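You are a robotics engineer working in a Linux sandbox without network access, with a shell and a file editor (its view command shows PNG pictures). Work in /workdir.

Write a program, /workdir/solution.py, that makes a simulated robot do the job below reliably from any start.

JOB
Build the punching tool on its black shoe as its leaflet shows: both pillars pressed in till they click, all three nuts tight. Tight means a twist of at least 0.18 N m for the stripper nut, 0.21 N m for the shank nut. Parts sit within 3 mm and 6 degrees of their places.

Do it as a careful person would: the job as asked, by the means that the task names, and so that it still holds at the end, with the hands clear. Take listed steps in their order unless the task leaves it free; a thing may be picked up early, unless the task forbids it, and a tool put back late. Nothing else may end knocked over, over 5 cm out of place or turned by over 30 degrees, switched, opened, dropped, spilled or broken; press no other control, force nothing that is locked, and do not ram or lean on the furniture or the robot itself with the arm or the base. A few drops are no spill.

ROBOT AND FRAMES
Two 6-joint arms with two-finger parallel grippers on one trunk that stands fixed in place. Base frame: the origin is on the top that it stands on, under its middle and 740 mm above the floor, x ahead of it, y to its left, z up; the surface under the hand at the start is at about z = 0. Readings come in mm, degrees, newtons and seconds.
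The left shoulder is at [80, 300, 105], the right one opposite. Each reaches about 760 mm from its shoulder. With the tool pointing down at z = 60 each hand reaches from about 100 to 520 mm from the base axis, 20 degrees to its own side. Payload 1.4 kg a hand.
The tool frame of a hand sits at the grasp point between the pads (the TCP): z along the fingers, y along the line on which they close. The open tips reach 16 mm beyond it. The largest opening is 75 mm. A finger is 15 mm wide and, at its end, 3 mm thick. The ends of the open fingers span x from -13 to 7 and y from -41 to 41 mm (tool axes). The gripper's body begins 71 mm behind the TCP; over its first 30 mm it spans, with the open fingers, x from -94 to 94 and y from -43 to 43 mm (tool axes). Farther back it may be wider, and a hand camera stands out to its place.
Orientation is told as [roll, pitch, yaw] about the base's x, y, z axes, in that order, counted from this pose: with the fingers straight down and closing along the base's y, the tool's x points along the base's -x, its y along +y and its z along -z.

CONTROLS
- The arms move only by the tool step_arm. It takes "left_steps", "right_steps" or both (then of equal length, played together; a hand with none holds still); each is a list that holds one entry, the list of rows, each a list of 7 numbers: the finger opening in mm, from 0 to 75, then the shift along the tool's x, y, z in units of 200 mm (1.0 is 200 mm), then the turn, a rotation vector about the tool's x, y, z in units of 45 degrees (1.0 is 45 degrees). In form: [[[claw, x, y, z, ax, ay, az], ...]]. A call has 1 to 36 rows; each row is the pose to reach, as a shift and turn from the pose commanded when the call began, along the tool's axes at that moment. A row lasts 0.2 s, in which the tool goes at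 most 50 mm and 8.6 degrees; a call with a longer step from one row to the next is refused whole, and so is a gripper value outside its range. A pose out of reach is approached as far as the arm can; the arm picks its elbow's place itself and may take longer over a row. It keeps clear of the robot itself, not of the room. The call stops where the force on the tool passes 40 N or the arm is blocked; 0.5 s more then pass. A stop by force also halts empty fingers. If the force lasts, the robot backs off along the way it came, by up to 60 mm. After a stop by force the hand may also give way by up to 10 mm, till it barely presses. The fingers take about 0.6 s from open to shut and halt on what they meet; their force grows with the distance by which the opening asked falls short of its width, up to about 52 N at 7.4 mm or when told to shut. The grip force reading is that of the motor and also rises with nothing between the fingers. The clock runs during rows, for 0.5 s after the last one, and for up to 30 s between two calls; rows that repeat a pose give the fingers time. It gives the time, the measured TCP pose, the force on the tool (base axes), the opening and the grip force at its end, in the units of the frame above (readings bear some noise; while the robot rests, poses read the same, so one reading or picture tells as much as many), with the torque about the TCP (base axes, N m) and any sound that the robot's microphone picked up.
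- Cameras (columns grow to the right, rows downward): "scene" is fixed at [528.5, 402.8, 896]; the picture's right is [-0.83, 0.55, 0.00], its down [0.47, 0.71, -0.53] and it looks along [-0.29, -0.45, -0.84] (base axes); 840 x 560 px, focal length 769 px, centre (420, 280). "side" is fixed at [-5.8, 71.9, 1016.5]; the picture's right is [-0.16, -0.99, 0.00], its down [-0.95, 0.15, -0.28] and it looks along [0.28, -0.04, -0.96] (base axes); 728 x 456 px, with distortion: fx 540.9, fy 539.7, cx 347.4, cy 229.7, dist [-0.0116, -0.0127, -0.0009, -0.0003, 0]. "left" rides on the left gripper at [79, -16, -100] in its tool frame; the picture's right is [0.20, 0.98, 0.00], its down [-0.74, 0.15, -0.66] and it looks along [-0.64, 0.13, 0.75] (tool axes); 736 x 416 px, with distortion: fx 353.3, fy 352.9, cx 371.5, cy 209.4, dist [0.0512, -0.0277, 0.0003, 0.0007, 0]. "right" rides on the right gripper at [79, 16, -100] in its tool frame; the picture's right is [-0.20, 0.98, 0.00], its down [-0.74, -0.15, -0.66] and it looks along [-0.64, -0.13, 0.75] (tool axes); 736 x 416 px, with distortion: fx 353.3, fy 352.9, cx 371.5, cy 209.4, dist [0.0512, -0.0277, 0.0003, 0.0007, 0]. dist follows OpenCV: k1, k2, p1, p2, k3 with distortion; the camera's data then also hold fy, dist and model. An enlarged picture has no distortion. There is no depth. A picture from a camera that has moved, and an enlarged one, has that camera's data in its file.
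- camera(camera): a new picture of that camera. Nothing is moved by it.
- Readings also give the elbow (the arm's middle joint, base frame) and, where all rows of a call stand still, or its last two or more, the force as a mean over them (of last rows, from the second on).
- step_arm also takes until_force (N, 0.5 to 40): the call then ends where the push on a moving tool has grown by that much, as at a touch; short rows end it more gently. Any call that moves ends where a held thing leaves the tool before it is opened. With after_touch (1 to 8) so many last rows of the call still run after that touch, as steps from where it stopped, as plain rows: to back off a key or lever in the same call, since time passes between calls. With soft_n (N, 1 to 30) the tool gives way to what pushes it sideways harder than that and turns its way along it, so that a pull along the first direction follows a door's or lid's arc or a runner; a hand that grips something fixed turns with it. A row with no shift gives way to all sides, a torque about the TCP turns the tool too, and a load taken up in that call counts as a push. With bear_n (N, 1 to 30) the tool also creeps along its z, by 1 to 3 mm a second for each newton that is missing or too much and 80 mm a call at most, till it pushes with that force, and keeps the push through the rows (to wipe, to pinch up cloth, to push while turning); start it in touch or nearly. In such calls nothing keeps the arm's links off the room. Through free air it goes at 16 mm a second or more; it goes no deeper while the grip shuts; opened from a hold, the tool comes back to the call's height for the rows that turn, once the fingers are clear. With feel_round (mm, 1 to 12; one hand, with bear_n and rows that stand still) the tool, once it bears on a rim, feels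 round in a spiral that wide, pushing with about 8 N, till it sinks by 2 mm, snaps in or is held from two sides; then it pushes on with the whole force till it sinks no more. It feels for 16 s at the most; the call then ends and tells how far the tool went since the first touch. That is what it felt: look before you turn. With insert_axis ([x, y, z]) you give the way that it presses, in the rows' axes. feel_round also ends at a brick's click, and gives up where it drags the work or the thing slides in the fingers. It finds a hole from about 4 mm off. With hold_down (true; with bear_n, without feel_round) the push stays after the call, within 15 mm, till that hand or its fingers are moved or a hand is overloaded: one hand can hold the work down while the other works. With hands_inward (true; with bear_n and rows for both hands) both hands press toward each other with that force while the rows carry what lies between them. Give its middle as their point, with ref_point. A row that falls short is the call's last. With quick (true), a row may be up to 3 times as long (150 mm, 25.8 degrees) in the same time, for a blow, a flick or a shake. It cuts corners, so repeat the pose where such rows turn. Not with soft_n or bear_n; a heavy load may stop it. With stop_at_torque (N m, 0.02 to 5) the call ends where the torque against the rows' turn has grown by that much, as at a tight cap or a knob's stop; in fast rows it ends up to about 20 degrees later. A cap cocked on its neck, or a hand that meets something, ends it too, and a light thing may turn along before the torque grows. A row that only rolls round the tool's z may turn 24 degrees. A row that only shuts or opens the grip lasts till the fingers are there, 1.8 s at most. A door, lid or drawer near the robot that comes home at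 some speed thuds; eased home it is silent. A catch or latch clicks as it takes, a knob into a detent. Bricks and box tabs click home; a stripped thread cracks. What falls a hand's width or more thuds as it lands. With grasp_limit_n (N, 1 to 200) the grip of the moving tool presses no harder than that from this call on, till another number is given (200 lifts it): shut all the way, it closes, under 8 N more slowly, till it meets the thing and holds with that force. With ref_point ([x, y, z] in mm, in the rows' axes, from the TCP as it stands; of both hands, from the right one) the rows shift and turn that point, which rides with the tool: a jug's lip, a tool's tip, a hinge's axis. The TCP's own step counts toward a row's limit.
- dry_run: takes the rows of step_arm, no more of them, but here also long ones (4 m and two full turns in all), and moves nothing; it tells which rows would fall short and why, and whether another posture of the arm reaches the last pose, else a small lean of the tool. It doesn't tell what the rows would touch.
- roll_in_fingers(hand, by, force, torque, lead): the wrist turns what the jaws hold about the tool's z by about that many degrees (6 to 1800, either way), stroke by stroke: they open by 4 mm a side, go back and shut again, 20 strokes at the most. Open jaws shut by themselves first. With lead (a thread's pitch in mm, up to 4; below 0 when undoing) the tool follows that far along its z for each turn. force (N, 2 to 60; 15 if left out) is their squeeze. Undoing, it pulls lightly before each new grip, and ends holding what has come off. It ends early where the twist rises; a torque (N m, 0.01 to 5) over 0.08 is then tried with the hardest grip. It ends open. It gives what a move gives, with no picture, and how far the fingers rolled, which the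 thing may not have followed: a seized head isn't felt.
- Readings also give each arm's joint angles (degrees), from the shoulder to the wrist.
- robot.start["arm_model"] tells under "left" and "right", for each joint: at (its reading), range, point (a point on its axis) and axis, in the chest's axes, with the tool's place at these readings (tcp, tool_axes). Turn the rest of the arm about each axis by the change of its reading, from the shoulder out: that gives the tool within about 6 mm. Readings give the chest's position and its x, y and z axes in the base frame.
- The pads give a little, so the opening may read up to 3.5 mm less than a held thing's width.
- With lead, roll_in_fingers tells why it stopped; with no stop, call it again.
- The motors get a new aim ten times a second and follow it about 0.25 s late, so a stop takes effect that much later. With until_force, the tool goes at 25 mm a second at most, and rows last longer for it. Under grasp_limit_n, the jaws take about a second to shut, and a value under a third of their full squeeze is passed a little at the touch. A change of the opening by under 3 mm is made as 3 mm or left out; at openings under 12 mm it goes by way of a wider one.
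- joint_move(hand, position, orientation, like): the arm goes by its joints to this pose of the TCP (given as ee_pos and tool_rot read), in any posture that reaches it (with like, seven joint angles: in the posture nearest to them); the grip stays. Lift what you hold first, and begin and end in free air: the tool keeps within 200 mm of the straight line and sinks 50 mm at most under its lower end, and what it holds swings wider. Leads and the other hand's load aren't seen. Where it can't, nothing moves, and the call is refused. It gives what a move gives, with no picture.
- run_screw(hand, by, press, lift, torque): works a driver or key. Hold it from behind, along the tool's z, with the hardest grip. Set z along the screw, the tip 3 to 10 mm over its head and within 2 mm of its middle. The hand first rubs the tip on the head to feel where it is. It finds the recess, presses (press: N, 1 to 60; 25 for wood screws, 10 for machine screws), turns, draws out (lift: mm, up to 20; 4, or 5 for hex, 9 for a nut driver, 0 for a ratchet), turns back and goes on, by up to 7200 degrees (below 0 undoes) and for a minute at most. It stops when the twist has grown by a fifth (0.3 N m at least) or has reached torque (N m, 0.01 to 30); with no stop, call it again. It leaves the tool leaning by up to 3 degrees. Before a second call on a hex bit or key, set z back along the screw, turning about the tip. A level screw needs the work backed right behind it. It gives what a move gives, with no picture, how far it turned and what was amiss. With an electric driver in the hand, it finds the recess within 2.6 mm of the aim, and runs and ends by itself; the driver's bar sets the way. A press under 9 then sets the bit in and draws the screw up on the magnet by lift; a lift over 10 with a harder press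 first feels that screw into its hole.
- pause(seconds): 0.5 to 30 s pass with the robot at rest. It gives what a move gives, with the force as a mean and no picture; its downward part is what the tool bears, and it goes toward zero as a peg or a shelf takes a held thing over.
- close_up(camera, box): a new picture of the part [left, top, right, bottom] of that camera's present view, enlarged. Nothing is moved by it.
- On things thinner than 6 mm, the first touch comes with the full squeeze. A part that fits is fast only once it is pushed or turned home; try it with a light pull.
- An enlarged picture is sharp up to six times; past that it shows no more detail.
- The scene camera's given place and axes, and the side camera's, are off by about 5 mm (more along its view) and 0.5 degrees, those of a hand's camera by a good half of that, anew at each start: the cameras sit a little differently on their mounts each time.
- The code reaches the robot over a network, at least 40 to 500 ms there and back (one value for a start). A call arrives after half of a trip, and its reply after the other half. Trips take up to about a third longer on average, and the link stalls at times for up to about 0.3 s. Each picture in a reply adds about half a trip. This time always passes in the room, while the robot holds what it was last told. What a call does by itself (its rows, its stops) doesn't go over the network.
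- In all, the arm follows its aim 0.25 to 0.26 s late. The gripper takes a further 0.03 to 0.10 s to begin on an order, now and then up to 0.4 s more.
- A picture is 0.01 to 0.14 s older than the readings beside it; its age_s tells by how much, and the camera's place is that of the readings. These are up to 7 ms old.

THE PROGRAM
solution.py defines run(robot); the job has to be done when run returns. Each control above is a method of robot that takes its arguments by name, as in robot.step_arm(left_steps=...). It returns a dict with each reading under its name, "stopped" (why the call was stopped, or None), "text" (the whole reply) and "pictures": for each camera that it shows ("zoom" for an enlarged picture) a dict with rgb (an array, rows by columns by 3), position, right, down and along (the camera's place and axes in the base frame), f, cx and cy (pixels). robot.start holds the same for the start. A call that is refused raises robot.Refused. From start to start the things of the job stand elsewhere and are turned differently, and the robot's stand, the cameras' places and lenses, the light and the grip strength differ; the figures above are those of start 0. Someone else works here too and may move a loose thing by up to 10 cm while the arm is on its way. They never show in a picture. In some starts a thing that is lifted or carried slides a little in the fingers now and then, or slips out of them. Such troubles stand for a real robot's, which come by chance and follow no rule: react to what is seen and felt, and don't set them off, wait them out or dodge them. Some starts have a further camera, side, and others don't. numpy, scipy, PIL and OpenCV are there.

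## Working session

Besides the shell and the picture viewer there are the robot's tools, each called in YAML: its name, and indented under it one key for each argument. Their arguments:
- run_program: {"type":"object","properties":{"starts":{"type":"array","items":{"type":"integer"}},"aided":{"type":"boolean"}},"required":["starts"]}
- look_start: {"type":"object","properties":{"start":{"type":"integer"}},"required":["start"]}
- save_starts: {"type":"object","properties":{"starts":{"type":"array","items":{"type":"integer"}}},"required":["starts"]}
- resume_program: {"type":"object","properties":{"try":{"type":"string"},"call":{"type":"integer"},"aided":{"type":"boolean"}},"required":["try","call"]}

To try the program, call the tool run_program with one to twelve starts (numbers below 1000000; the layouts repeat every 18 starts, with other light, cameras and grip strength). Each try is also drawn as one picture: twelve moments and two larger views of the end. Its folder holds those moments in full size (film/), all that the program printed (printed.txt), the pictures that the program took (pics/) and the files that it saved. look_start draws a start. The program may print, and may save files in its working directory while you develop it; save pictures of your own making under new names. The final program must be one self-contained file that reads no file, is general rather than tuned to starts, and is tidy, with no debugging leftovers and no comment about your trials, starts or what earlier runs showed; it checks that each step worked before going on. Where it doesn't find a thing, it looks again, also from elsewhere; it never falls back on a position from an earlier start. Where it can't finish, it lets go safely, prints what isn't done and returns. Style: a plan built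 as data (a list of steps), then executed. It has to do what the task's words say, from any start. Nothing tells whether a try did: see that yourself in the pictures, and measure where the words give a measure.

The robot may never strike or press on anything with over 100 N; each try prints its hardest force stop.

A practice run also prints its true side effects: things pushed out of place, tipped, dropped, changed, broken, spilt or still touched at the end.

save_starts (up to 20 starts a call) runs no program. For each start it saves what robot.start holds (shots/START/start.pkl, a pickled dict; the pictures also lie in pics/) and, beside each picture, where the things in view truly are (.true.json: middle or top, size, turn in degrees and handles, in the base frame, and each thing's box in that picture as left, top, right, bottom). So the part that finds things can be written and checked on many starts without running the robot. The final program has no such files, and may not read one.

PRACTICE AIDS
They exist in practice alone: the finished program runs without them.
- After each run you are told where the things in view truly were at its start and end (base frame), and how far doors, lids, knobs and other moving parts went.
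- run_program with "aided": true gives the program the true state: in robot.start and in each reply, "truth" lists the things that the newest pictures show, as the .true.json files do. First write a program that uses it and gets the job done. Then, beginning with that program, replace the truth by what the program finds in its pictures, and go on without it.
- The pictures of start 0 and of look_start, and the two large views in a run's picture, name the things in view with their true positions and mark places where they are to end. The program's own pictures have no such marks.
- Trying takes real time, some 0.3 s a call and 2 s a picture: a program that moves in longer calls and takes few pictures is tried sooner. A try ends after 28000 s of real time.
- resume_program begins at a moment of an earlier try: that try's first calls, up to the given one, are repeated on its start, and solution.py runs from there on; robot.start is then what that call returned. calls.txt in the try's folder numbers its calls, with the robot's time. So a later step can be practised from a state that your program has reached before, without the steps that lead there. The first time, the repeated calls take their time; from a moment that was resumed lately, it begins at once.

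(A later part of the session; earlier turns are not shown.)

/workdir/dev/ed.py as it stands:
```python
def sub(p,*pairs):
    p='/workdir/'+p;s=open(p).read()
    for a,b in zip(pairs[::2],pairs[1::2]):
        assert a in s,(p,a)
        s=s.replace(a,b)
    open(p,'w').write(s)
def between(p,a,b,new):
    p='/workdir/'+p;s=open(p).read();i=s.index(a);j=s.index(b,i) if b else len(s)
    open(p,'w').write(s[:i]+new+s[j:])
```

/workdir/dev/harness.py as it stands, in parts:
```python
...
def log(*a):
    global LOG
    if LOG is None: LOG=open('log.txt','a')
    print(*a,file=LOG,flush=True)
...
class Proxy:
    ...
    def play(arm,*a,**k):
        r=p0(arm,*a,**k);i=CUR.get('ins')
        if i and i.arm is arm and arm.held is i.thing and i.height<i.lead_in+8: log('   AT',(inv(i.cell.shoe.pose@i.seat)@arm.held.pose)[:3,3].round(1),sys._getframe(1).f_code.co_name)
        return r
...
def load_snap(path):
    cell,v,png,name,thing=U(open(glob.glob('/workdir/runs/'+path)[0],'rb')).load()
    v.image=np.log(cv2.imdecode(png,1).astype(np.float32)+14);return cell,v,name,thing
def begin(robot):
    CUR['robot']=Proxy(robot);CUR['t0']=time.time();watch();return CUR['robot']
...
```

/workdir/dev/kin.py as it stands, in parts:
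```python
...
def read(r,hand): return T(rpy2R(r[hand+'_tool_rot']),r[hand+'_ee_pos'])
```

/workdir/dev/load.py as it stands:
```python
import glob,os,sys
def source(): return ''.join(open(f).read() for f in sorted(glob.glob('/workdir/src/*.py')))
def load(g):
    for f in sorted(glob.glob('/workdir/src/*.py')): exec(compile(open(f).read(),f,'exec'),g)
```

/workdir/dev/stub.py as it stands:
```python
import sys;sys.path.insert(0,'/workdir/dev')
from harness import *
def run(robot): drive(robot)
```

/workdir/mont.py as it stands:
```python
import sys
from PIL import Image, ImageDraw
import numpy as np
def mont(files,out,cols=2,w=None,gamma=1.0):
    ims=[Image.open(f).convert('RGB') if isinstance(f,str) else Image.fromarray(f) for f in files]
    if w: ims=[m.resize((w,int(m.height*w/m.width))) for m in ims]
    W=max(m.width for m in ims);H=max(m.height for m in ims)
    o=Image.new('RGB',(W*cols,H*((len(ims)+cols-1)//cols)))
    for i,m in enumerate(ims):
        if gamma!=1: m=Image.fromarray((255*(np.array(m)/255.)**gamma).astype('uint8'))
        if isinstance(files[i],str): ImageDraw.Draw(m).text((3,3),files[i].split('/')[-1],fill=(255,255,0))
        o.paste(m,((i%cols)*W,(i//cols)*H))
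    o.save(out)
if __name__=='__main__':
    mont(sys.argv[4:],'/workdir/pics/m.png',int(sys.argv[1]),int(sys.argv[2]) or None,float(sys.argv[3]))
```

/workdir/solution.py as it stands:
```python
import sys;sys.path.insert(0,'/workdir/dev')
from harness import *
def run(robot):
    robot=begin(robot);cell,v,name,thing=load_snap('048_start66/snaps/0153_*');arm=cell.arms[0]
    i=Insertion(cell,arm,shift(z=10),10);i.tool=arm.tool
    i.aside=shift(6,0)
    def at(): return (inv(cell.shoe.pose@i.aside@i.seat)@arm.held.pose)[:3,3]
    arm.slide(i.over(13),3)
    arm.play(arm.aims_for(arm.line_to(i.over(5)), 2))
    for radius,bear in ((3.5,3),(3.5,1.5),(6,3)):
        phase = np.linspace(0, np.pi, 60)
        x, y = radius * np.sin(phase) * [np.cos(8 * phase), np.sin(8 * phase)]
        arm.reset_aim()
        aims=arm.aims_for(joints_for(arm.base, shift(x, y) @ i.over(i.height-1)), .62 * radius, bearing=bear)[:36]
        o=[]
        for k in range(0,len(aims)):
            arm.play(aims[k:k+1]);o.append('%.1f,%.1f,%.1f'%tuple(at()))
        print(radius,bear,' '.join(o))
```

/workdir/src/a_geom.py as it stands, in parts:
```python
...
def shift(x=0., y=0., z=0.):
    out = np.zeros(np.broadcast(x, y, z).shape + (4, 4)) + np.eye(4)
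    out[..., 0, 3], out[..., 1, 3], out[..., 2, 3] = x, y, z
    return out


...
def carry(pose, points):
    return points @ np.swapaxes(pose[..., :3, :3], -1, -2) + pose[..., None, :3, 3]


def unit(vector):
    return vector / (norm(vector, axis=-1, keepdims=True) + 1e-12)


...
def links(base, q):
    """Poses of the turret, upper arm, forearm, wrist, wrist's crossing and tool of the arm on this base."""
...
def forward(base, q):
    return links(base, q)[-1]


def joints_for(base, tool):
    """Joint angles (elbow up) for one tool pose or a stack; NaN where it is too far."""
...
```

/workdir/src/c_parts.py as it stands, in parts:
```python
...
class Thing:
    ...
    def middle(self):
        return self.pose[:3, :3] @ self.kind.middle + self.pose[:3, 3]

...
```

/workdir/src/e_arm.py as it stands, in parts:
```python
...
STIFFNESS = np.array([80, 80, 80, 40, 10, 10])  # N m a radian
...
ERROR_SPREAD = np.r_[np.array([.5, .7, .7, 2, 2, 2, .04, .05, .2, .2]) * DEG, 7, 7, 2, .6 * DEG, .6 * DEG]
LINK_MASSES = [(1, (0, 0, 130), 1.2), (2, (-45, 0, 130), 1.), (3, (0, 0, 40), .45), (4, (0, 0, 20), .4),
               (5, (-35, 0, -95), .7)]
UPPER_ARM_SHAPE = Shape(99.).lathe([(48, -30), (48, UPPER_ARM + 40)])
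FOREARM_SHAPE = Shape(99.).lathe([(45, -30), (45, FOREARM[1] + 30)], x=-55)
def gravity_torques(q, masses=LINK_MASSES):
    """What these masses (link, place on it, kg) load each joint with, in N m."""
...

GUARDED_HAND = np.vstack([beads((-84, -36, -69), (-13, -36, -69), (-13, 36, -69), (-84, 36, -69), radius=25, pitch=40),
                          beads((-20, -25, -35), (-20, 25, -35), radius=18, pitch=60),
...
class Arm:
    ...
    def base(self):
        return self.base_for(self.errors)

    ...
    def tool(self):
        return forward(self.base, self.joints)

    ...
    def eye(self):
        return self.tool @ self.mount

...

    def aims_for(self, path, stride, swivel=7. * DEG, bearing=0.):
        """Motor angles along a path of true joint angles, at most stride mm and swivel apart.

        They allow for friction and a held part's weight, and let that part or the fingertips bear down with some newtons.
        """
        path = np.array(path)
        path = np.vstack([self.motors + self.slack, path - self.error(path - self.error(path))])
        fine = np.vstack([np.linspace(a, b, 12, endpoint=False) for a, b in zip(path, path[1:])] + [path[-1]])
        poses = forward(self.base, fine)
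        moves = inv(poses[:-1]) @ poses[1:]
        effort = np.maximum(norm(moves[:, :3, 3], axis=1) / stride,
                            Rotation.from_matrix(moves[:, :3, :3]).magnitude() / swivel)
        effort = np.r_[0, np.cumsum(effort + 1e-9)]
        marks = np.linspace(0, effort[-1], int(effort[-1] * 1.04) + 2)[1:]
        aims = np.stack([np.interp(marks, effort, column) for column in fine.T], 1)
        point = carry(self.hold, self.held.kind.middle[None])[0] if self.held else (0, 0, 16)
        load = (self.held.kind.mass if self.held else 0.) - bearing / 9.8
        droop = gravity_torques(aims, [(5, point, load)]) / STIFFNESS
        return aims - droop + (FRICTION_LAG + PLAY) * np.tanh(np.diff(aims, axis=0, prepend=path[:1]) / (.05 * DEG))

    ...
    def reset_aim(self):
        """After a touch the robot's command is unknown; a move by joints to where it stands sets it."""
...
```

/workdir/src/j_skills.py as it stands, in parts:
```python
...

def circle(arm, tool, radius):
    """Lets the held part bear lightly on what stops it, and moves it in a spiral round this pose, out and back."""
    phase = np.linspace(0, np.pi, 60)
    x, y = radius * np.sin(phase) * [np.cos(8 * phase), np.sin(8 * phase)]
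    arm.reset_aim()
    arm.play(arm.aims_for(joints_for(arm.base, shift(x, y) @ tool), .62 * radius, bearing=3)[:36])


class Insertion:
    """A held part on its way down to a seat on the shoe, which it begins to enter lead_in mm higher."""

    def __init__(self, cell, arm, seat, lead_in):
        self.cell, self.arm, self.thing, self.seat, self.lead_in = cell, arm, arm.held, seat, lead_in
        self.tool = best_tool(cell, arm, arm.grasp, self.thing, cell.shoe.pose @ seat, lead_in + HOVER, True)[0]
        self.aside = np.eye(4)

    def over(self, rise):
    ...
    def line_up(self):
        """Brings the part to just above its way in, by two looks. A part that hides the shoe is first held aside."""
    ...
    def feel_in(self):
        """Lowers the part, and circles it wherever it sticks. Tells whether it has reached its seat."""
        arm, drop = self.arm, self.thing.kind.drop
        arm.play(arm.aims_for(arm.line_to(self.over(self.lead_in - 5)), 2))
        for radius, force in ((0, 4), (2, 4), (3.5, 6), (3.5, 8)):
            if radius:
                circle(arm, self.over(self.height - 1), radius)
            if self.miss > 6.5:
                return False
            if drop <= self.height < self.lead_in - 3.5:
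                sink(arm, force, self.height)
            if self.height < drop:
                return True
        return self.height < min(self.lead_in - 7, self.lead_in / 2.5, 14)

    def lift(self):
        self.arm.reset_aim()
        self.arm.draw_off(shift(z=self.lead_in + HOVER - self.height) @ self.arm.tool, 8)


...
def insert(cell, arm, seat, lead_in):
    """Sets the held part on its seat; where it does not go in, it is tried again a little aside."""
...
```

```bash
cd /workdir && grep -n -A22 "^def links" src/a_geom.py; grep -n -A4 "^def unit" src/a_geom.py; grep -n "gravity_torques" src/*.py dev/harness.py
```

```text
118:def links(base, q):
119-    """Poses of the turret, upper arm, forearm, wrist, wrist's crossing and tool of the arm on this base."""
120-    q = np.moveaxis(np.asarray(q, float), -1, 0)
121-    turret = base @ turn('z', q[0])
122-    upper = turret @ shift(x=SHOULDER_OUT) @ turn('y', q[1])
123-    fore = upper @ shift(z=UPPER_ARM) @ turn('y', q[2])
124-    wrist = fore @ shift(x=FOREARM[0], z=FOREARM[1]) @ turn('y', q[3])
125-    crossing = wrist @ shift(z=WRIST) @ turn('x', q[4])
126-    return turret, upper, fore, wrist, crossing, crossing @ turn('z', q[5]) @ shift(*HAND)
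127-
128-
129-def forward(base, q):
130-    return links(base, q)[-1]
131-
132-
133-def joints_for(base, tool):
134-    """Joint angles (elbow up) for one tool pose or a stack; NaN where it is too far."""
135-    tool = inv(base) @ tool
136-    centre = tool[..., :3, 3] - tool[..., :3, :3] @ np.array(HAND)
137-    heading = np.arctan2(centre[..., 1], centre[..., 0])
138-    local = turn('z', -heading) @ tool
139-    pitch = np.arctan2(local[..., 0, 2], local[..., 2, 2]) % (2 * np.pi)
140-    out = np.hypot(centre[..., 0], centre[..., 1]) - SHOULDER_OUT - WRIST * np.sin(pitch)
83:def unit(vector):
84-    return vector / (norm(vector, axis=-1, keepdims=True) + 1e-12)
85-
86-
87-def wrap(angle, period=2 * np.pi):
src/e_arm.py:16:def gravity_torques(q, masses=LINK_MASSES):
src/e_arm.py:92:        return errors[:6] + np.r_[0, errors[6:10], 0] * gravity_torques(q)
src/e_arm.py:190:        droop = gravity_torques(aims, [(5, point, load)]) / STIFFNESS
```

```bash
cd /workdir && cat > /tmp/e.py <<'E'
from ed import *
between('src/e_arm.py','def gravity_torques','GUARDED_HAND','''def joint_torques(q, loads):
    """What these loads (link, place on it, force in N) put on each joint, in N m."""
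    frames = links(np.eye(4), q)
    out = np.zeros(np.shape(q))
    for link, place, force in loads:
        point = carry(frames[link], np.array([place]))[..., 0, :]
        for joint, axis in enumerate((2, 1, 1, 1, 0, 2)[:link + 1]):
            frame = frames[min(joint, 4)]
            out[..., joint] += np.sum(np.cross(point - frame[..., :3, 3], force) * frame[..., :3, axis], -1) / 1000
    return out


''')
between('src/e_arm.py','LINK_MASSES =','UPPER_ARM_SHAPE','''LINK_WEIGHTS = [(1, (0, 0, 130), -11.8 * UP), (2, (-45, 0, 130), -9.8 * UP), (3, (0, 0, 40), -4.4 * UP),
                (4, (0, 0, 20), -3.9 * UP), (5, (-35, 0, -95), -6.9 * UP)]
''')
sub('src/e_arm.py','* gravity_torques(q)','* joint_torques(q, LINK_WEIGHTS)',
'bearing=0.):','bearing=0., drag=0.):',
'''        They allow for friction and a held part's weight, and let that part or the fingertips bear down with some newtons.
''','''        They allow for the joints' friction and a held part's weight. They also make the soft arm bear down with that
        part or the fingertips, and pull them along against a drag, by so many newtons.
''')
between('src/e_arm.py','        point = carry(self.hold, self.held.kind.middle','        return aims - droop','''        point = self.hold[:3, 3] if self.held else np.array([0, 0, 16])
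        heading = unit(np.diff(carry(forward(self.base, np.vstack([path[0], aims])), point[None])[:, 0], axis=0))
        loads = [(5, point, bearing * UP - drag * heading)]
        if self.held:
            loads.append((5, carry(self.hold, self.held.kind.middle[None])[0], -9.8 * self.held.kind.mass * UP))
        droop = joint_torques(aims, loads) / STIFFNESS
''')
E
dev/py /tmp/e.py; python - <<'E'
s=open('/workdir/solution.py').read()
s=s.replace('for radius,bear in ((3.5,3),(3.5,1.5),(6,3))','for radius,bear,drag in ((2.5,2,1.),(2.5,2,1.6),(3,3,2.2))').replace('bearing=bear','bearing=bear,drag=drag').replace('shift(6,0)','shift(8,0)')
open('/workdir/solution.py','w').write(s)
E
```

```text
(no output)
```

resume_program:
  try: "048_start66"
  call: 153

```text
start 66: the program ran to its end; ended at 375 s after 96 calls; force stops 0; side effects: punch die is still touched; picture: runs/050_start66/film.png
truly, at the start (base frame, mm): die shoe middle [268.0, -26.0, 28.0], turned -87.0 degrees; die spring middle [312.0, 240.0, 22.0], turned -42.0 degrees; die spring middle [254.0, 225.0, 22.0], turned -53.0 degrees; round die middle [351.0, 53.0, 11.0], turned 113.0 degrees; stripper bar middle [160.0, 80.0, 5.0], turned -30.0 degrees; punch plate middle [216.0, -236.0, 13.0], turned -106.0 degrees; round punch middle [350.0, 195.0, 37.0], turned -90.0 degrees; guide pillar middle [287.0, 101.0, 11.0], turned 102.0 degrees; stripper nut middle [79.0, -54.0, 7.0], turned -138.0 degrees; guide pillar middle [159.0, 183.0, 11.0], turned 142.0 degrees; stripper nut middle [324.0, -195.0, 7.0], turned -8.0 degrees; shank nut middle [346.0, -293.0, 15.0], turned 40.0 degrees; round stone middle [334.0, 372.0, 10.0], turned -90.0 degrees; hexagon stone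 middle [336.0, 428.0, 9.0], turned -76.0 degrees; small round stone middle [282.0, 400.0, 9.0], turned -90.0 degrees; hexagon stone middle [228.0, 370.0, 9.0], turned -50.0 degrees
truly, at the end (base frame, mm): die shoe middle [268.0, -26.0, 28.0], turned -87.0 degrees; die spring middle [312.0, 240.0, 22.0], turned -42.0 degrees; die spring middle [254.0, 225.0, 22.0], turned -53.0 degrees; round die middle [276.0, -13.0, 31.0], turned 86.0 degrees; stripper bar middle [160.0, 80.0, 5.0], turned -30.0 degrees; punch plate middle [216.0, -236.0, 13.0], turned -106.0 degrees; round punch middle [350.0, 195.0, 37.0], turned -90.0 degrees; guide pillar middle [287.0, 101.0, 11.0], turned 102.0 degrees; stripper nut middle [79.0, -54.0, 7.0], turned -138.0 degrees; guide pillar middle [159.0, 183.0, 11.0], turned 142.0 degrees; stripper nut middle [324.0, -195.0, 7.0], turned -8.0 degrees; shank nut middle [346.0, -293.0, 15.0], turned 40.0 degrees; punching tool leaflet middle [529.0, -28.0, 133.0], turned -86.0 degrees; hexagon stone middle [228.0, 370.0, 9.0], turned -50.0 degrees; round stone middle [334.0, 372.0, 10.0], turned -90.0 degrees; small round stone middle [282.0, 400.0, 9.0], turned -90.0 degrees
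2.5 2 0.3,0.1,9.6 -1.1,3.4,10.1 -1.2,2.6,9.9 1.4,-2.5,10.2 2.1,-2.9,10.3 1.7,-2.1,10.2 1.7,-0.6,9.9 0.3,2.7,10.1 -0.5,4.4,9.8 -1.4,4.2,9.8 -1.3,3.3,9.9 -1.5,0.1,10.2 -0.6,-1.9,10.0 0.5,-2.9,10.1 0.6,-2.9,10.1 0.7,-2.9,10.0 0.3,-0.7,10.1 -0.5,1.8,10.0 -0.1,2.6,9.6 -1.4,2.9,10.0 -1.3,2.9,10.2 -0.7,1.4,10.1 0.3,-1.7,10.3 0.6,-2.9,10.0 0.5,-2.9,9.9 0.5,-1.9,10.0 -0.9,0.4,9.9 -1.0,0.5,9.7 1.1,-3.1,10.3
2.5 2 -0.8,0.7,9.9 -1.1,2.3,9.4 -0.7,2.0,9.6 -1.9,1.6,9.9 1.0,-3.8,10.2 2.4,-5.4,10.1 3.4,-4.5,10.0 2.5,-2.7,9.7 0.9,1.9,9.8 -0.8,5.8,9.4 -2.0,6.5,9.6 -3.5,4.7,9.8 -2.1,-1.6,9.9 0.2,-5.5,9.9 2.3,-6.3,9.9 2.1,-6.6,10.1 2.7,-5.6,10.1 2.6,-2.5,9.9 1.2,1.8,9.6 -0.4,4.2,9.9 -0.8,5.1,9.6 -2.7,4.4,9.8 -1.2,0.5,10.2 1.1,-3.7,10.0 1.6,-4.7,10.3 1.7,-4.2,10.0 0.8,-2.5,9.8 -1.3,4.0,9.7 -2.7,3.2,9.6 2.5,-6.5,10.0
3 3 0.0,-1.0,9.5 -0.4,0.2,9.5 -1.2,2.4,9.4 -0.1,2.8,9.2 -5.0,6.5,9.7 -1.9,-2.2,10.0 4.1,-8.9,10.1 4.3,-8.1,10.2 4.9,-4.2,9.5 1.8,2.6,9.5 -1.9,8.7,9.4 -2.6,8.1,9.5 -4.8,5.3,9.7 -2.4,-2.7,9.7 -0.1,-7.6,9.7 0.2,-8.0,10.0 2.9,-8.4,9.9 2.5,-7.9,9.9 2.9,-4.8,9.5 1.7,3.0,9.3 0.7,5.2,9.6 -0.6,6.3,9.5 -3.2,4.7,9.8 -2.6,-1.3,9.9 1.2,-7.5,9.8 2.4,-8.4,10.0 3.3,-7.3,9.7 3.4,-5.4,9.9 -1.5,1.2,9.6 -3.1,1.3,9.4 3.9,-6.5,9.8
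```

```bash
cd /workdir && python - <<'E'
s=open('/workdir/solution.py').read()
s=s.replace('for radius,bear,drag in ((2.5,2,1.),(2.5,2,1.6),(3,3,2.2)):','F=FRICTION_LAG.copy()\n    for radius,bear,drag,m in ((3,2,0,1.5),(3,2,0,2),(3,2,.3,1.5)):\n        G["FRICTION_LAG"]=F*m')
open('/workdir/solution.py','w').write(s)
E
```

```text
(no output)
```

resume_program:
  try: "048_start66"
  call: 153

```text
start 66: the program ran to its end; ended at 371 s after 93 calls; force stops 0; side effects: punch die is still touched; picture: runs/051_start66/film.png
truly, at the start (base frame, mm): die shoe middle [268.0, -26.0, 28.0], turned -87.0 degrees; die spring middle [312.0, 240.0, 22.0], turned -42.0 degrees; die spring middle [254.0, 225.0, 22.0], turned -53.0 degrees; round die middle [351.0, 53.0, 11.0], turned 113.0 degrees; stripper bar middle [160.0, 80.0, 5.0], turned -30.0 degrees; punch plate middle [216.0, -236.0, 13.0], turned -106.0 degrees; round punch middle [350.0, 195.0, 37.0], turned -90.0 degrees; guide pillar middle [287.0, 101.0, 11.0], turned 102.0 degrees; stripper nut middle [79.0, -54.0, 7.0], turned -138.0 degrees; guide pillar middle [159.0, 183.0, 11.0], turned 142.0 degrees; stripper nut middle [324.0, -195.0, 7.0], turned -8.0 degrees; shank nut middle [346.0, -293.0, 15.0], turned 40.0 degrees; round stone middle [334.0, 372.0, 10.0], turned -90.0 degrees; hexagon stone middle [336.0, 428.0, 9.0], turned -76.0 degrees; small round stone middle [282.0, 400.0, 9.0], turned -90.0 degrees; hexagon stone middle [228.0, 370.0, 9.0], turned -50.0 degrees
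truly, at the end (base frame, mm): die shoe middle [268.0, -26.0, 28.0], turned -87.0 degrees; die spring middle [312.0, 240.0, 22.0], turned -42.0 degrees; die spring middle [254.0, 225.0, 22.0], turned -53.0 degrees; round die middle [270.0, -17.0, 31.0], turned 85.0 degrees; stripper bar middle [160.0, 80.0, 5.0], turned -30.0 degrees; punch plate middle [216.0, -236.0, 13.0], turned -106.0 degrees; round punch middle [350.0, 195.0, 37.0], turned -90.0 degrees; guide pillar middle [287.0, 101.0, 11.0], turned 102.0 degrees; stripper nut middle [79.0, -54.0, 7.0], turned -138.0 degrees; guide pillar middle [159.0, 183.0, 11.0], turned 142.0 degrees; stripper nut middle [324.0, -195.0, 7.0], turned -8.0 degrees; shank nut middle [346.0, -293.0, 15.0], turned 40.0 degrees; punching tool leaflet middle [529.0, -28.0, 133.0], turned -86.0 degrees; hexagon stone middle [228.0, 370.0, 9.0], turned -50.0 degrees; round stone middle [334.0, 372.0, 10.0], turned -90.0 degrees; small round stone middle [282.0, 400.0, 9.0], turned -90.0 degrees
3 2 0.2,-0.1,9.7 0.0,0.8,10.4 -0.4,0.9,9.8 0.1,0.7,9.7 0.2,-0.8,10.1 0.4,-0.9,10.3 0.5,0.4,10.0 0.5,0.7,10.1 -0.1,2.3,10.2 0.1,2.5,9.8 -0.2,2.3,10.0 0.1,2.3,9.9 -0.4,1.5,9.8 -0.4,1.1,9.9 0.2,0.0,9.9 0.3,-0.1,10.2 0.1,1.0,10.1 0.0,1.0,10.2 0.2,1.4,9.6 0.1,1.4,9.7 -0.2,1.6,9.8 0.3,1.2,9.6 -0.1,0.9,9.8 -0.1,-0.3,9.9 0.1,-0.5,9.9 -0.0,-0.3,10.1 -0.2,0.6,10.0 -0.2,1.2,9.8 -0.1,0.5,10.0
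3 2 0.1,-0.1,10.0 -0.4,1.5,9.9 -0.3,1.3,9.8 0.2,0.2,9.7 0.2,-0.4,10.1 0.2,-0.2,10.0 -0.1,0.3,10.1 -0.1,0.5,10.2 -0.2,1.9,9.7 -0.2,2.4,10.0 -0.1,1.7,9.7 0.1,1.4,9.8 -0.2,-0.6,9.7 -0.4,-0.8,9.9 -0.1,-0.9,9.9 -0.1,-1.1,10.0 -0.4,0.1,10.2 -0.1,0.9,10.3 -0.2,2.8,9.6 -0.1,2.9,9.7 0.1,3.3,9.5 0.2,1.9,9.9 0.3,0.3,9.7 0.3,0.1,9.8 0.2,0.1,9.9 0.0,1.0,9.9 -0.1,1.1,9.8 0.2,1.5,9.4 0.2,0.7,9.7
3 2 0.3,0.1,9.9 -0.3,1.7,9.9 -0.1,0.9,9.4 0.8,-0.2,9.9 0.6,-0.3,10.0 1.2,0.0,10.0 0.5,0.9,9.8 0.3,3.0,10.0 -0.2,4.0,9.7 -0.7,3.8,10.0 -0.0,3.3,9.7 -0.2,2.3,9.6 -0.4,1.5,9.7 0.0,-0.2,9.8 0.4,-1.1,9.8 0.2,-0.8,9.9 0.0,0.0,9.4 0.2,-0.0,9.6 -0.2,1.3,9.8 -0.6,2.1,9.8 -0.6,2.0,9.9 -0.3,1.1,9.9 -0.1,0.2,9.7 1.0,-2.3,9.9 1.0,-2.1,9.9 0.5,-1.3,10.2 0.9,0.5,9.7 0.2,0.7,9.6 0.2,-0.3,9.9
```

```bash
cd /workdir && cat > /tmp/e.py <<'E'
from ed import *
sub('src/e_arm.py','bearing=0., drag=0.):','bearing=0.):',
'''        They allow for the joints' friction and a held part's weight. They also make the soft arm bear down with that
        part or the fingertips, and pull them along against a drag, by so many newtons.
''','''        They allow for friction and a held part's weight, and let that part or the fingertips bear down by some newtons.
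''')
between('src/e_arm.py','        point = self.hold[:3, 3] if','        return aims - droop','''        point = carry(self.hold, self.held.kind.middle[None])[0] if self.held else (0, 0, 16)
        weight = 9.8 * self.held.kind.mass if self.held else 0.
        droop = joint_torques(aims, [(5, point, (bearing - weight) * UP)]) / STIFFNESS
''')
between('src/j_skills.py','def circle','class Insertion','''def circle(arm, tool, radius):
    """Lets the held part bear lightly on what stops it, and moves it in a spiral round this pose, out and back.

    The arm trails most as it reaches out and draws in, so the spiral is stretched that way.
    """
    phase, out = np.linspace(0, np.pi, 60)[:, None], unit(tool[:2, 3] - arm.base[:2, 3])
    spiral = radius * np.sin(phase) * (1.8 * np.cos(10 * phase) * out + np.sin(10 * phase) * [-out[1], out[0]])
    arm.reset_aim()
    arm.play(arm.aims_for(joints_for(arm.base, shift(*spiral.T) @ tool), .92 * radius, bearing=2.5)[:36])


''')
sub('src/j_skills.py','((0, 4), (2, 4), (3.5, 6), (3.5, 8))','((0, 4), (2.8, 4), (3.8, 6), (4.8, 8))')
E
dev/py /tmp/e.py; cat > solution.py <<'E'
import sys;sys.path.insert(0,'/workdir/dev')
from harness import *
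def run(robot):
    robot=begin(robot);cell,v,name,thing=load_snap('048_start66/snaps/0153_*');arm=cell.arms[0]
    i=Insertion(cell,arm,shift(z=10),10);i.tool=arm.tool
    for a in [(0,0),(1.5,0),(-.8,-1.3),(-2,0),(1.5,2.5),(-2.5,3),(1,-1),(0,4),(-1.5,-.5),(2,1)]:
        i.aside=shift(*a);log('LEG',a);i.line_up();log('AT',i.feel_in());i.lift()
E
cat > dev/at.sh <<'E'
#!/bin/bash
grep -E "^ *AT|LEG" | awk '{if($1=="LEG") printf "\n%s: ",$0; else {gsub(/[\[\]]/," "); printf "%s,%s,%s%s ",$2,$3,$4,substr($5,1,2)}}'; echo
E
chmod +x dev/at.sh
```

```text
(no output)
```

resume_program:
  try: "048_start66"
  call: 153

```text
start 66: the program ran to its end; ended at 593 s after 162 calls; force stops 0; side effects: punch die is still touched; picture: runs/052_start66/film.png
truly, at the start (base frame, mm): die shoe middle [268.0, -26.0, 28.0], turned -87.0 degrees; die spring middle [312.0, 240.0, 22.0], turned -42.0 degrees; die spring middle [254.0, 225.0, 22.0], turned -53.0 degrees; round die middle [351.0, 53.0, 11.0], turned 113.0 degrees; stripper bar middle [160.0, 80.0, 5.0], turned -30.0 degrees; punch plate middle [216.0, -236.0, 13.0], turned -106.0 degrees; round punch middle [350.0, 195.0, 37.0], turned -90.0 degrees; guide pillar middle [287.0, 101.0, 11.0], turned 102.0 degrees; stripper nut middle [79.0, -54.0, 7.0], turned -138.0 degrees; guide pillar middle [159.0, 183.0, 11.0], turned 142.0 degrees; stripper nut middle [324.0, -195.0, 7.0], turned -8.0 degrees; shank nut middle [346.0, -293.0, 15.0], turned 40.0 degrees; round stone middle [334.0, 372.0, 10.0], turned -90.0 degrees; hexagon stone middle [336.0, 428.0, 9.0], turned -76.0 degrees; small round stone middle [282.0, 400.0, 9.0], turned -90.0 degrees; hexagon stone middle [228.0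, 370.0, 9.0], turned -50.0 degrees
truly, at the end (base frame, mm): die shoe middle [268.0, -26.0, 28.0], turned -87.0 degrees; die spring middle [312.0, 240.0, 22.0], turned -42.0 degrees; die spring middle [254.0, 225.0, 22.0], turned -53.0 degrees; round die middle [268.0, -25.0, 43.0], turned 85.0 degrees; stripper bar middle [160.0, 80.0, 5.0], turned -30.0 degrees; punch plate middle [216.0, -236.0, 13.0], turned -106.0 degrees; round punch middle [350.0, 195.0, 37.0], turned -90.0 degrees; guide pillar middle [287.0, 101.0, 11.0], turned 102.0 degrees; stripper nut middle [79.0, -54.0, 7.0], turned -138.0 degrees; guide pillar middle [159.0, 183.0, 11.0], turned 142.0 degrees; stripper nut middle [324.0, -195.0, 7.0], turned -8.0 degrees; shank nut middle [346.0, -293.0, 15.0], turned 40.0 degrees; punching tool leaflet middle [529.0, -28.0, 133.0], turned -86.0 degrees; hexagon stone middle [228.0, 370.0, 9.0], turned -50.0 degrees; round stone middle [334.0, 372.0, 10.0], turned -90.0 degrees; small round stone middle [282.0, 400.0, 9.0], turned -90.0 degrees
```

```bash
cd /workdir && grep -v follow runs/052_start66/log.txt | dev/at.sh
```

```text
LEG (0, 0): 0.1,-0.6,10.fe 0.4,0.8,2.7ci True,, 
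LEG (1.5, 0): 0.7,-0.3,10.1fe 1.3,-0.8,9.7ci 2.,-0.1,9.6ci 2.9,-0.3,9.8ci False,, 
LEG (-0.8, -1.3): -1.2,-1.5,10.1fe -0.3,-1.1,9.7ci 0.8,0.3,2.7ci True,, 
LEG (-2, 0): -2.2,-0.2,9.8fe 0.8,0.6,2.1ci True,, 
LEG (1.5, 2.5): 2.1,2.8,9.5fe 2.7,2.7,9.6ci 2.2,0.3,9.4ci 1.3,0.9,1.9ci True,, 
LEG (-2.5, 3): -3.2,2.8,10.fe -2.9,3.4,9.9ci -1.7,1.4,9.8ci -2.8,1.8,10.1ci False,, 
LEG (1, -1): 0.9,-0.7,9.8fe 1.6,-0.4,9.5ci 2.,-0.3,9.3ci 2.2,-0.6,9.1ci False,, 
LEG (0, 4): -0.6,3.5,9.4fe -0.3,3.6,9.5ci -0.7,2.5,9.3ci 1.2,1.5,2.4ci True,, 
LEG (-1.5, -0.5): -1.7,-0.9,9.9fe -1.1,-2.2,9.7ci 0.4,0.2,2.9ci True,, 
LEG (2, 1): 1.2,0.5,9.6fe 2.5,0.2,9.2ci 2.1,0.5,9.ci 1.8,0.,1.8ci True,, 
```

```bash
cd /workdir && cp dev/stub.py solution.py; df -h . | tail -1; du -sh runs
```

```text
/dev/vda        252G  4.7G   77G   6% /
3.1G	runs
```

run_program:
  starts: [87,84,97,90,91,92,93,95]

```text
start 87: the program ran to its end; ended at 891 s after 588 calls; force stops 0; side effects: none; picture: runs/053_start87/film.png
truly, at the start (base frame, mm): die shoe middle [346.0, -54.0, 28.0], turned -93.0 degrees; die spring middle [235.0, 124.0, 22.0], turned -121.0 degrees; die spring middle [453.0, 70.0, 22.0], turned -26.0 degrees; round die middle [333.0, 93.0, 11.0], turned -177.0 degrees; stripper bar middle [450.0, -71.0, 5.0], turned 147.0 degrees; punch plate middle [208.0, -239.0, 13.0], turned -34.0 degrees; round punch middle [400.0, 145.0, 37.0], turned -90.0 degrees; guide pillar middle [263.0, -98.0, 11.0], turned -32.0 degrees; stripper nut middle [459.0, -182.0, 7.0], turned 129.0 degrees; guide pillar middle [209.0, -45.0, 11.0], turned 79.0 degrees; stripper nut middle [261.0, -39.0, 7.0], turned -13.0 degrees; shank nut middle [385.0, -295.0, 15.0], turned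 145.0 degrees; round stone middle [384.0, 322.0, 10.0], turned -90.0 degrees; hexagon stone middle [386.0, 378.0, 9.0], turned -76.0 degrees; small round stone middle [332.0, 350.0, 9.0], turned -90.0 degrees; necklace leaflet middle [609.0, 540.0, 133.0], turned -90.0 degrees
truly, at the end (base frame, mm): die shoe middle [345.0, -54.0, 28.0], turned -93.0 degrees; die spring middle [348.0, 1.0, 46.0], turned -168.0 degrees; die spring middle [343.0, -109.0, 46.0], turned -28.0 degrees; round die middle [345.0, -54.0, 21.0], turned 136.0 degrees; stripper bar middle [345.0, -55.0, 39.0], turned 87.0 degrees; punch plate middle [345.0, -55.0, 81.0], turned 88.0 degrees; round punch middle [400.0, 145.0, 37.0], turned -90.0 degrees; guide pillar middle [343.0, -109.0, 55.0], turned -168.0 degrees; stripper nut middle [315.0, -53.0, 51.0], turned 132.0 degrees; guide pillar middle [348.0, 0.0, 55.0], turned -169.0 degrees; stripper nut middle [375.0, -56.0, 51.0], turned -39.0 degrees; shank nut middle [385.0, -295.0, 15.0], turned 145.0 degrees; small round stone middle [332.0, 350.0, 9.0], turned -90.0 degrees; hexagon stone middle [386.0, 378.0, 9.0], turned -76.0 degrees; round stone middle [384.0, 322.0, 10.0], turned -90.0 degrees; necklace leaflet middle [609.0, 540.0, 133.0], turned -90.0 degrees
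! 15 559 there is no way to bring the punch to its seat mount/next_leg/next_leg/first_leg
! 15 563 there is no way to bring the punch to its seat mount/next_leg/next_leg/first_leg
! 15 574 there is no way to bring the punch to its seat mount/next_leg/next_leg/first_leg
! 15 578 there is no way to bring the punch to its seat mount/next_leg/next_leg/first_leg
! 15 580 there is no way to bring the punch to its seat mount/next_leg/next_leg/first_leg
! 15 582 there is no way to bring the punch to its seat mount/next_leg/next_leg/first_leg
! 15 584 there is no way to bring the punch to its seat mount/next_leg/next_leg/first_leg
! 15 586 there is no way to bring the punch to its seat mount/next_leg/next_leg/first_leg
GAVE UP at 15 drop the punch through the plate

start 84: the program ran to its end; ended at 1052 s after 688 calls; force stops 0; side effects: none; picture: runs/053_start84/film.png
truly, at the start (base frame, mm): die shoe middle [268.0, -26.0, 28.0], turned -87.0 degrees; die spring middle [312.0, 240.0, 22.0], turned -42.0 degrees; die spring middle [254.0, 225.0, 22.0], turned -53.0 degrees; round die middle [351.0, 53.0, 11.0], turned 113.0 degrees; stripper bar middle [160.0, 80.0, 5.0], turned -30.0 degrees; punch plate middle [216.0, -236.0, 13.0], turned -106.0 degrees; round punch middle [350.0, 195.0, 37.0], turned -90.0 degrees; guide pillar middle [287.0, 101.0, 11.0], turned 102.0 degrees; stripper nut middle [79.0, -54.0, 7.0], turned -138.0 degrees; guide pillar middle [159.0, 183.0, 11.0], turned 142.0 degrees; stripper nut middle [324.0, -195.0, 7.0], turned -8.0 degrees; shank nut middle [346.0, -293.0, 15.0], turned 40.0 degrees; round stone middle [334.0, 372.0, 10.0], turned -90.0 degrees; hexagon stone middle [336.0, 428.0, 9.0],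 turned -76.0 degrees; small round stone middle [282.0, 400.0, 9.0], turned -90.0 degrees; hexagon stone middle [228.0, 370.0, 9.0], turned -50.0 degrees
truly, at the end (base frame, mm): die shoe middle [268.0, -26.0, 28.0], turned -87.0 degrees; die spring middle [271.0, -81.0, 46.0], turned -113.0 degrees; die spring middle [265.0, 28.0, 46.0], turned -80.0 degrees; round die middle [268.0, -26.0, 21.0], turned -169.0 degrees; stripper bar middle [268.0, -26.0, 39.0], turned 93.0 degrees; punch plate middle [268.0, -26.0, 81.0], turned -87.0 degrees; round punch middle [268.0, -26.0, 72.0], turned -117.0 degrees; guide pillar middle [271.0, -81.0, 55.0], turned -177.0 degrees; stripper nut middle [298.0, -25.0, 51.0], turned -112.0 degrees; guide pillar middle [265.0, 29.0, 55.0], turned 169.0 degrees; stripper nut middle [238.0, -28.0, 51.0], turned 34.0 degrees; shank nut middle [268.0, -26.0, 107.0], turned 146.0 degrees; hexagon stone middle [228.0, 370.0, 9.0], turned -50.0 degrees; square stone middle [230.0, 430.0, 9.0], turned -70.0 degrees; small round stone middle [282.0, 400.0, 9.0], turned -90.0 degrees; round stone middle [334.0, 372.0, 10.0], turned -90.0 degrees
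DONE t 1052.0 real 1498

start 97: the program ran to its end; ended at 1203 s after 787 calls; force stops 0; side effects: none; picture: runs/053_start97/film.png
truly, at the start (base frame, mm): die shoe middle [179.0, 35.0, 28.0], turned -5.0 degrees; die spring middle [332.0, 62.0, 22.0], turned -141.0 degrees; die spring middle [277.0, 264.0, 22.0], turned -126.0 degrees; round die middle [293.0, -22.0, 11.0], turned -81.0 degrees; stripper bar middle [323.0, -381.0, 5.0], turned 121.0 degrees; punch plate middle [309.0, -208.0, 13.0], turned 100.0 degrees; round punch middle [400.0, 145.0, 37.0], turned -90.0 degrees; guide pillar middle [436.0, 153.0, 11.0], turned -92.0 degrees; stripper nut middle [417.0, -103.0, 7.0], turned -108.0 degrees; guide pillar middle [336.0, 249.0, 11.0], turned 8.0 degrees; stripper nut middle [135.0, -197.0, 7.0], turned -138.0 degrees; shank nut middle [89.0, -134.0, 15.0], turned 129.0 degrees; round stone middle [384.0, 322.0, 10.0], turned -90.0 degrees; hexagon stone middle [386.0, 378.0, 9.0], turned -76.0 degrees; small round stone middle [332.0, 350.0, 9.0], turned -90.0 degrees; hexagon stone middle [278.0, 320.0, 9.0], turned -50.0 degrees
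truly, at the end (base frame, mm): die shoe middle [179.0, 35.0, 28.0], turned -5.0 degrees; die spring middle [124.0, 39.0, 46.0], turned -172.0 degrees; die spring middle [234.0, 30.0, 46.0], turned -176.0 degrees; round die middle [179.0, 36.0, 21.0], turned -25.0 degrees; stripper bar middle [179.0, 35.0, 39.0], turned 175.0 degrees; punch plate middle [179.0, 36.0, 81.0], turned 175.0 degrees; round punch middle [179.0, 36.0, 72.0], turned -122.0 degrees; guide pillar middle [124.0, 40.0, 55.0], turned -81.0 degrees; stripper nut middle [177.0, 6.0, 51.0], turned -121.0 degrees; guide pillar middle [234.0, 31.0, 55.0], turned -50.0 degrees; stripper nut middle [182.0, 65.0, 51.0], turned -151.0 degrees; shank nut middle [179.0, 35.0, 107.0], turned -61.0 degrees; hexagon stone middle [278.0, 320.0, 9.0], turned -50.0 degrees; square stone middle [280.0, 380.0, 9.0], turned -70.0 degrees; small round stone middle [332.0, 350.0, 9.0], turned -90.0 degrees; round stone middle [384.0, 322.0, 10.0], turned -90.0 degrees
DONE t 1202.7 real 1782

start 90: the program ran to its end; ended at 862 s after 584 calls; force stops 0; side effects: none; picture: runs/053_start90/film.png
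truly, at the start (base frame, mm): die shoe middle [330.0, -50.0, 28.0], turned -90.0 degrees; die spring middle [231.0, -39.0, 22.0], turned -11.0 degrees; die spring middle [476.0, -7.0, 22.0], turned -32.0 degrees; round die middle [217.0, 118.0, 11.0], turned -98.0 degrees; stripper bar middle [277.0, -242.0, 5.0], turned -111.0 degrees; punch plate middle [112.0, -110.0, 13.0], turned 135.0 degrees; round punch middle [400.0, 145.0, 37.0], turned -90.0 degrees; guide pillar middle [443.0, 104.0, 11.0], turned -83.0 degrees; stripper nut middle [479.0, -284.0, 7.0], turned -78.0 degrees; guide pillar middle [442.0, -199.0, 11.0], turned 160.0 degrees; stripper nut middle [394.0, -292.0, 7.0], turned 89.0 degrees; shank nut middle [241.0, -105.0, 15.0], turned -55.0 degrees; round stone middle [384.0, 322.0, 10.0], turned -90.0 degrees; hexagon stone middle [386.0, 378.0, 9.0], turned -76.0 degrees; small round stone middle [332.0, 350.0, 9.0], turned -90.0 degrees; necklace leaflet middle [609.0, 540.0, 133.0], turned -90.0 degrees
truly, at the end (base frame, mm): die shoe middle [330.0, -50.0, 28.0], turned -90.0 degrees; die spring middle [330.0, 5.0, 46.0], turned 5.0 degrees; die spring middle [331.0, -105.0, 46.0], turned -34.0 degrees; round die middle [329.0, -50.0, 21.0], turned 83.0 degrees; stripper bar middle [329.0, -51.0, 39.0], turned -90.0 degrees; punch plate middle [330.0, -50.0, 81.0], turned 90.0 degrees; round punch middle [400.0, 145.0, 37.0], turned -90.0 degrees; guide pillar middle [330.0, 5.0, 55.0], turned 163.0 degrees; stripper nut middle [360.0, -50.0, 51.0], turned -54.0 degrees; guide pillar middle [330.0, -105.0, 55.0], turned -91.0 degrees; stripper nut middle [300.0, -50.0, 51.0], turned 112.0 degrees; shank nut middle [209.0,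 -156.0, 15.0], turned 5.0 degrees; small round stone middle [332.0, 350.0, 9.0], turned -90.0 degrees; round stone middle [384.0, 322.0, 10.0], turned -90.0 degrees; hexagon stone middle [386.0, 378.0, 9.0], turned -76.0 degrees; necklace leaflet middle [609.0, 540.0, 133.0], turned -90.0 degrees
! 15 535 there is no way to bring the punch to its seat mount/next_leg/next_leg/first_leg
! 15 539 there is no way to bring the punch to its seat mount/next_leg/next_leg/first_leg
! 15 570 there is no way to bring the punch to its seat mount/next_leg/next_leg/first_leg
! 15 574 there is no way to bring the punch to its seat mount/next_leg/next_leg/first_leg
! 15 576 there is no way to bring the punch to its seat mount/next_leg/next_leg/first_leg
! 15 578 there is no way to bring the punch to its seat mount/next_leg/next_leg/first_leg
! 15 580 there is no way to bring the punch to its seat mount/next_leg/next_leg/first_leg
! 15 582 there is no way to bring the punch to its seat mount/next_leg/next_leg/first_leg
GAVE UP at 15 drop the punch through the plate

start 91: the program ran to its end; ended at 1540 s after 813 calls; force stops 0; side effects: none; picture: runs/053_start91/film.png
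truly, at the start (base frame, mm): die shoe middle [295.0, -7.0, 28.0], turned -164.0 degrees; die spring middle [159.0, 119.0, 22.0], turned 37.0 degrees; die spring middle [143.0, 15.0, 22.0], turned 134.0 degrees; round die middle [382.0, 171.0, 11.0], turned 156.0 degrees; stripper bar middle [-10.0, -200.0, 5.0], turned 168.0 degrees; punch plate middle [262.0, -430.0, 13.0], turned -9.0 degrees; round punch middle [300.0, 145.0, 37.0], turned -90.0 degrees; guide pillar middle [343.0, 178.0, 11.0], turned 162.0 degrees; stripper nut middle [334.0, -258.0, 7.0], turned 46.0 degrees; guide pillar middle [136.0, -80.0, 11.0], turned -148.0 degrees; stripper nut middle [185.0, -158.0, 7.0], turned 145.0 degrees; shank nut middle [289.0, -159.0, 15.0], turned -136.0 degrees; round stone middle [284.0, 322.0, 10.0], turned -90.0 degrees; hexagon stone middle [286.0, 378.0, 9.0], turned -76.0 degrees; small round stone middle [232.0, 350.0, 9.0], turned -90.0 degrees; hexagon stone middle [178.0, 320.0, 9.0], turned -50.0 degrees
truly, at the end (base frame, mm): die shoe middle [295.0, -7.0, 28.0], turned -164.0 degrees; die spring middle [242.0, -23.0, 46.0], turned 39.0 degrees; die spring middle [348.0, 8.0, 46.0], turned 165.0 degrees; round die middle [295.0, -7.0, 21.0], turned 7.0 degrees; stripper bar middle [295.0, -8.0, 39.0], turned -163.0 degrees; punch plate middle [295.0, -8.0, 81.0], turned 16.0 degrees; round punch middle [296.0, -8.0, 72.0], turned -103.0 degrees; guide pillar middle [242.0, -23.0, 55.0], turned 130.0 degrees; stripper nut middle [304.0, -36.0, 51.0], turned 53.0 degrees; guide pillar middle [348.0, 8.0, 55.0], turned -73.0 degrees; stripper nut middle [287.0, 21.0, 51.0], turned 119.0 degrees; shank nut middle [284.0, -315.0, 22.0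], turned -138.0 degrees; small round stone middle [232.0, 350.0, 9.0], turned -90.0 degrees; hexagon stone middle [178.0, 320.0, 9.0], turned -50.0 degrees; hexagon stone middle [286.0, 378.0, 9.0], turned -76.0 degrees; round stone middle [284.0, 322.0, 10.0], turned -90.0 degrees
! 16 622 the fingers missed the shank nut mount/take
! 16 637 the fingers missed the shank nut mount/take
! 16 666 the fingers missed the shank nut mount/take
! 16 681 the fingers missed the shank nut mount/take
! 16 698 the fingers missed the shank nut mount/take
! 16 780 the fingers missed the shank nut mount/take
! 16 793 the fingers missed the shank nut mount/take
! 16 806 the fingers missed the shank nut mount/take
GAVE UP at 16 put on the shank nut

start 92: the program ran to its end; ended at 943 s after 707 calls; force stops 0; side effects: none; picture: runs/053_start92/film.png
truly, at the start (base frame, mm): die shoe middle [217.0, 88.0, 28.0], turned 106.0 degrees; die spring middle [347.0, -73.0, 22.0], turned -74.0 degrees; die spring middle [315.0, 206.0, 22.0], turned 25.0 degrees; round die middle [348.0, 50.0, 11.0], turned 76.0 degrees; stripper bar middle [440.0, -64.0, 5.0], turned 4.0 degrees; punch plate middle [373.0, -275.0, 13.0], turned 91.0 degrees; round punch middle [400.0, 145.0, 37.0], turned -90.0 degrees; guide pillar middle [325.0, -155.0, 11.0], turned -147.0 degrees; stripper nut middle [462.0, -291.0, 7.0], turned 10.0 degrees; guide pillar middle [426.0, 60.0, 11.0], turned -130.0 degrees; stripper nut middle [443.0, -178.0, 7.0], turned -179.0 degrees; shank nut middle [57.0, -143.0, 15.0], turned 28.0 degrees; round stone middle [384.0, 322.0, 10.0], turned -90.0 degrees; hexagon stone middle [386.0, 378.0, 9.0], turned -76.0 degrees; small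 round stone middle [332.0, 350.0, 9.0], turned -90.0 degrees; hexagon stone middle [278.0, 320.0, 9.0], turned -50.0 degrees
truly, at the end (base frame, mm): die shoe middle [217.0, 88.0, 28.0], turned 106.0 degrees; die spring middle [201.0, 140.0, 46.0], turned -59.0 degrees; die spring middle [232.0, 34.0, 46.0], turned -3.0 degrees; round die middle [217.0, 88.0, 21.0], turned 62.0 degrees; stripper bar middle [217.0, 87.0, 39.0], turned -74.0 degrees; punch plate middle [217.0, 88.0, 81.0], turned 106.0 degrees; round punch middle [217.0, 88.0, 72.0], turned -129.0 degrees; guide pillar middle [233.0, 35.0, 55.0], turned -60.0 degrees; stripper nut middle [246.0, 96.0, 51.0], turned 49.0 degrees; guide pillar middle [202.0, 140.0, 55.0], turned 76.0 degrees; stripper nut middle [188.0, 79.0, 51.0], turned -157.0 degrees; shank nut middle [217.0, 88.0, 107.0], turned 143.0 degrees; square stone middle [280.0, 380.0, 9.0], turned -70.0 degrees; hexagon stone middle [278.0, 320.0, 9.0], turned -50.0 degrees; small round stone middle [332.0, 350.0, 9.0], turned -90.0 degrees; round stone middle [384.0, 322.0, 10.0], turned -90.0 degrees
DONE t 942.8 real 1340

start 93: the program ran to its end; ended at 1023 s after 633 calls; force stops 0; side effects: none; picture: runs/053_start93/film.png
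truly, at the start (base frame, mm): die shoe middle [340.0, -41.0, 28.0], turned -169.0 degrees; die spring middle [172.0, 180.0, 22.0], turned -67.0 degrees; die spring middle [298.0, 172.0, 22.0], turned -22.0 degrees; round die middle [100.0, -64.0, 11.0], turned -31.0 degrees; stripper bar middle [143.0, -235.0, 5.0], turned 84.0 degrees; punch plate middle [170.0, -396.0, 13.0], turned -88.0 degrees; round punch middle [350.0, 95.0, 37.0], turned -90.0 degrees; guide pillar middle [360.0, 185.0, 11.0], turned 159.0 degrees; stripper nut middle [130.0, -123.0, 7.0], turned -70.0 degrees; guide pillar middle [153.0, -28.0, 11.0], turned -5.0 degrees; stripper nut middle [211.0, -89.0, 7.0], turned 55.0 degrees; shank nut middle [322.0, -143.0, 15.0], turned 3.0 degrees; round stone middle [334.0, 272.0, 10.0], turned -90.0 degrees; hexagon stone middle [336.0, 328.0, 9.0], turned -76.0 degrees; small round stone middle [282.0, 300.0, 9.0], turned -90.0 degrees; square stone middle [230.0, 330.0, 9.0], turned -70.0 degrees
truly, at the end (base frame, mm): die shoe middle [340.0, -41.0, 28.0], turned -169.0 degrees; die spring middle [393.0, -30.0, 46.0], turned 126.0 degrees; die spring middle [286.0, -52.0, 46.0], turned -53.0 degrees; round die middle [339.0, -41.0, 21.0], turned -140.0 degrees; stripper bar middle [339.0, -41.0, 39.0], turned 11.0 degrees; punch plate middle [339.0, -41.0, 81.0], turned 11.0 degrees; round punch middle [350.0, 95.0, 37.0], turned -90.0 degrees; guide pillar middle [394.0, -30.0, 55.0], turned -76.0 degrees; stripper nut middle [345.0, -70.0, 51.0], turned -143.0 degrees; guide pillar middle [286.0, -51.0, 55.0], turned 163.0 degrees; stripper nut middle [334.0, -11.0, 51.0], turned 45.0 degrees; shank nut middle [322.0, -143.0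, 15.0], turned 3.0 degrees; square stone middle [230.0, 330.0, 9.0], turned -70.0 degrees; hexagon stone middle [228.0, 270.0, 9.0], turned -50.0 degrees; small round stone middle [282.0, 300.0, 9.0], turned -90.0 degrees; hexagon stone middle [336.0, 328.0, 9.0], turned -76.0 degrees
! 15 604 there is no way to bring the punch to its seat mount/next_leg/next_leg/first_leg
! 15 608 there is no way to bring the punch to its seat mount/next_leg/next_leg/first_leg
! 15 619 there is no way to bring the punch to its seat mount/next_leg/next_leg/first_leg
! 15 623 there is no way to bring the punch to its seat mount/next_leg/next_leg/first_leg
! 15 625 there is no way to bring the punch to its seat mount/next_leg/next_leg/first_leg
! 15 627 there is no way to bring the punch to its seat mount/next_leg/next_leg/first_leg
! 15 629 there is no way to bring the punch to its seat mount/next_leg/next_leg/first_leg
! 15 631 there is no way to bring the punch to its seat mount/next_leg/next_leg/first_leg
GAVE UP at 15 drop the punch through the plate

start 95: the program ran to its end; ended at 1228 s after 738 calls; force stops 0; side effects: none; picture: runs/053_start95/film.png
truly, at the start (base frame, mm): die shoe middle [282.0, 30.0, 28.0], turned 175.0 degrees; die spring middle [206.0, 138.0, 22.0], turned 8.0 degrees; die spring middle [199.0, 229.0, 22.0], turned 56.0 degrees; round die middle [469.0, -41.0, 11.0], turned 43.0 degrees; stripper bar middle [453.0, -257.0, 5.0], turned 179.0 degrees; punch plate middle [339.0, -158.0, 13.0], turned -38.0 degrees; round punch middle [400.0, 245.0, 37.0], turned -90.0 degrees; guide pillar middle [325.0, 192.0, 11.0], turned -105.0 degrees; stripper nut middle [399.0, -4.0, 7.0], turned -80.0 degrees; guide pillar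 middle [427.0, 48.0, 11.0], turned 177.0 degrees; stripper nut middle [460.0, 16.0, 7.0], turned 5.0 degrees; shank nut middle [91.0, -140.0, 15.0], turned -3.0 degrees; round stone middle [384.0, 422.0, 10.0], turned -90.0 degrees; small round stone middle [332.0, 450.0, 9.0], turned -90.0 degrees; hexagon stone middle [386.0, 478.0, 9.0], turned -76.0 degrees; square stone middle [280.0, 480.0, 9.0], turned -70.0 degrees
truly, at the end (base frame, mm): die shoe middle [282.0, 30.0, 28.0], turned 175.0 degrees; die spring middle [337.0, 26.0, 46.0], turned -133.0 degrees; die spring middle [226.0, 34.0, 46.0], turned -172.0 degrees; round die middle [282.0, 30.0, 21.0], turned 68.0 degrees; stripper bar middle [282.0, 30.0, 39.0], turned 175.0 degrees; punch plate middle [282.0, 30.0, 81.0], turned -6.0 degrees; round punch middle [282.0, 30.0, 72.0], turned -127.0 degrees; guide pillar middle [227.0, 35.0, 55.0], turned -152.0 degrees; stripper nut middle [279.0, 0.0, 51.0], turned -95.0 degrees; guide pillar middle [337.0, 25.0, 55.0], turned -65.0 degrees; stripper nut middle [285.0, 60.0, 51.0], turned 6.0 degrees; shank nut middle [282.0, 30.0, 107.0], turned -91.0 degrees; hexagon stone middle [278.0, 420.0, 9.0], turned -50.0 degrees; square stone middle [280.0, 480.0, 9.0], turned -70.0 degrees; small round stone middle [332.0, 450.0, 9.0], turned -90.0 degrees; round stone middle [384.0, 422.0, 10.0], turned -90.0 degrees
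DONE t 1227.7 real 1781
```

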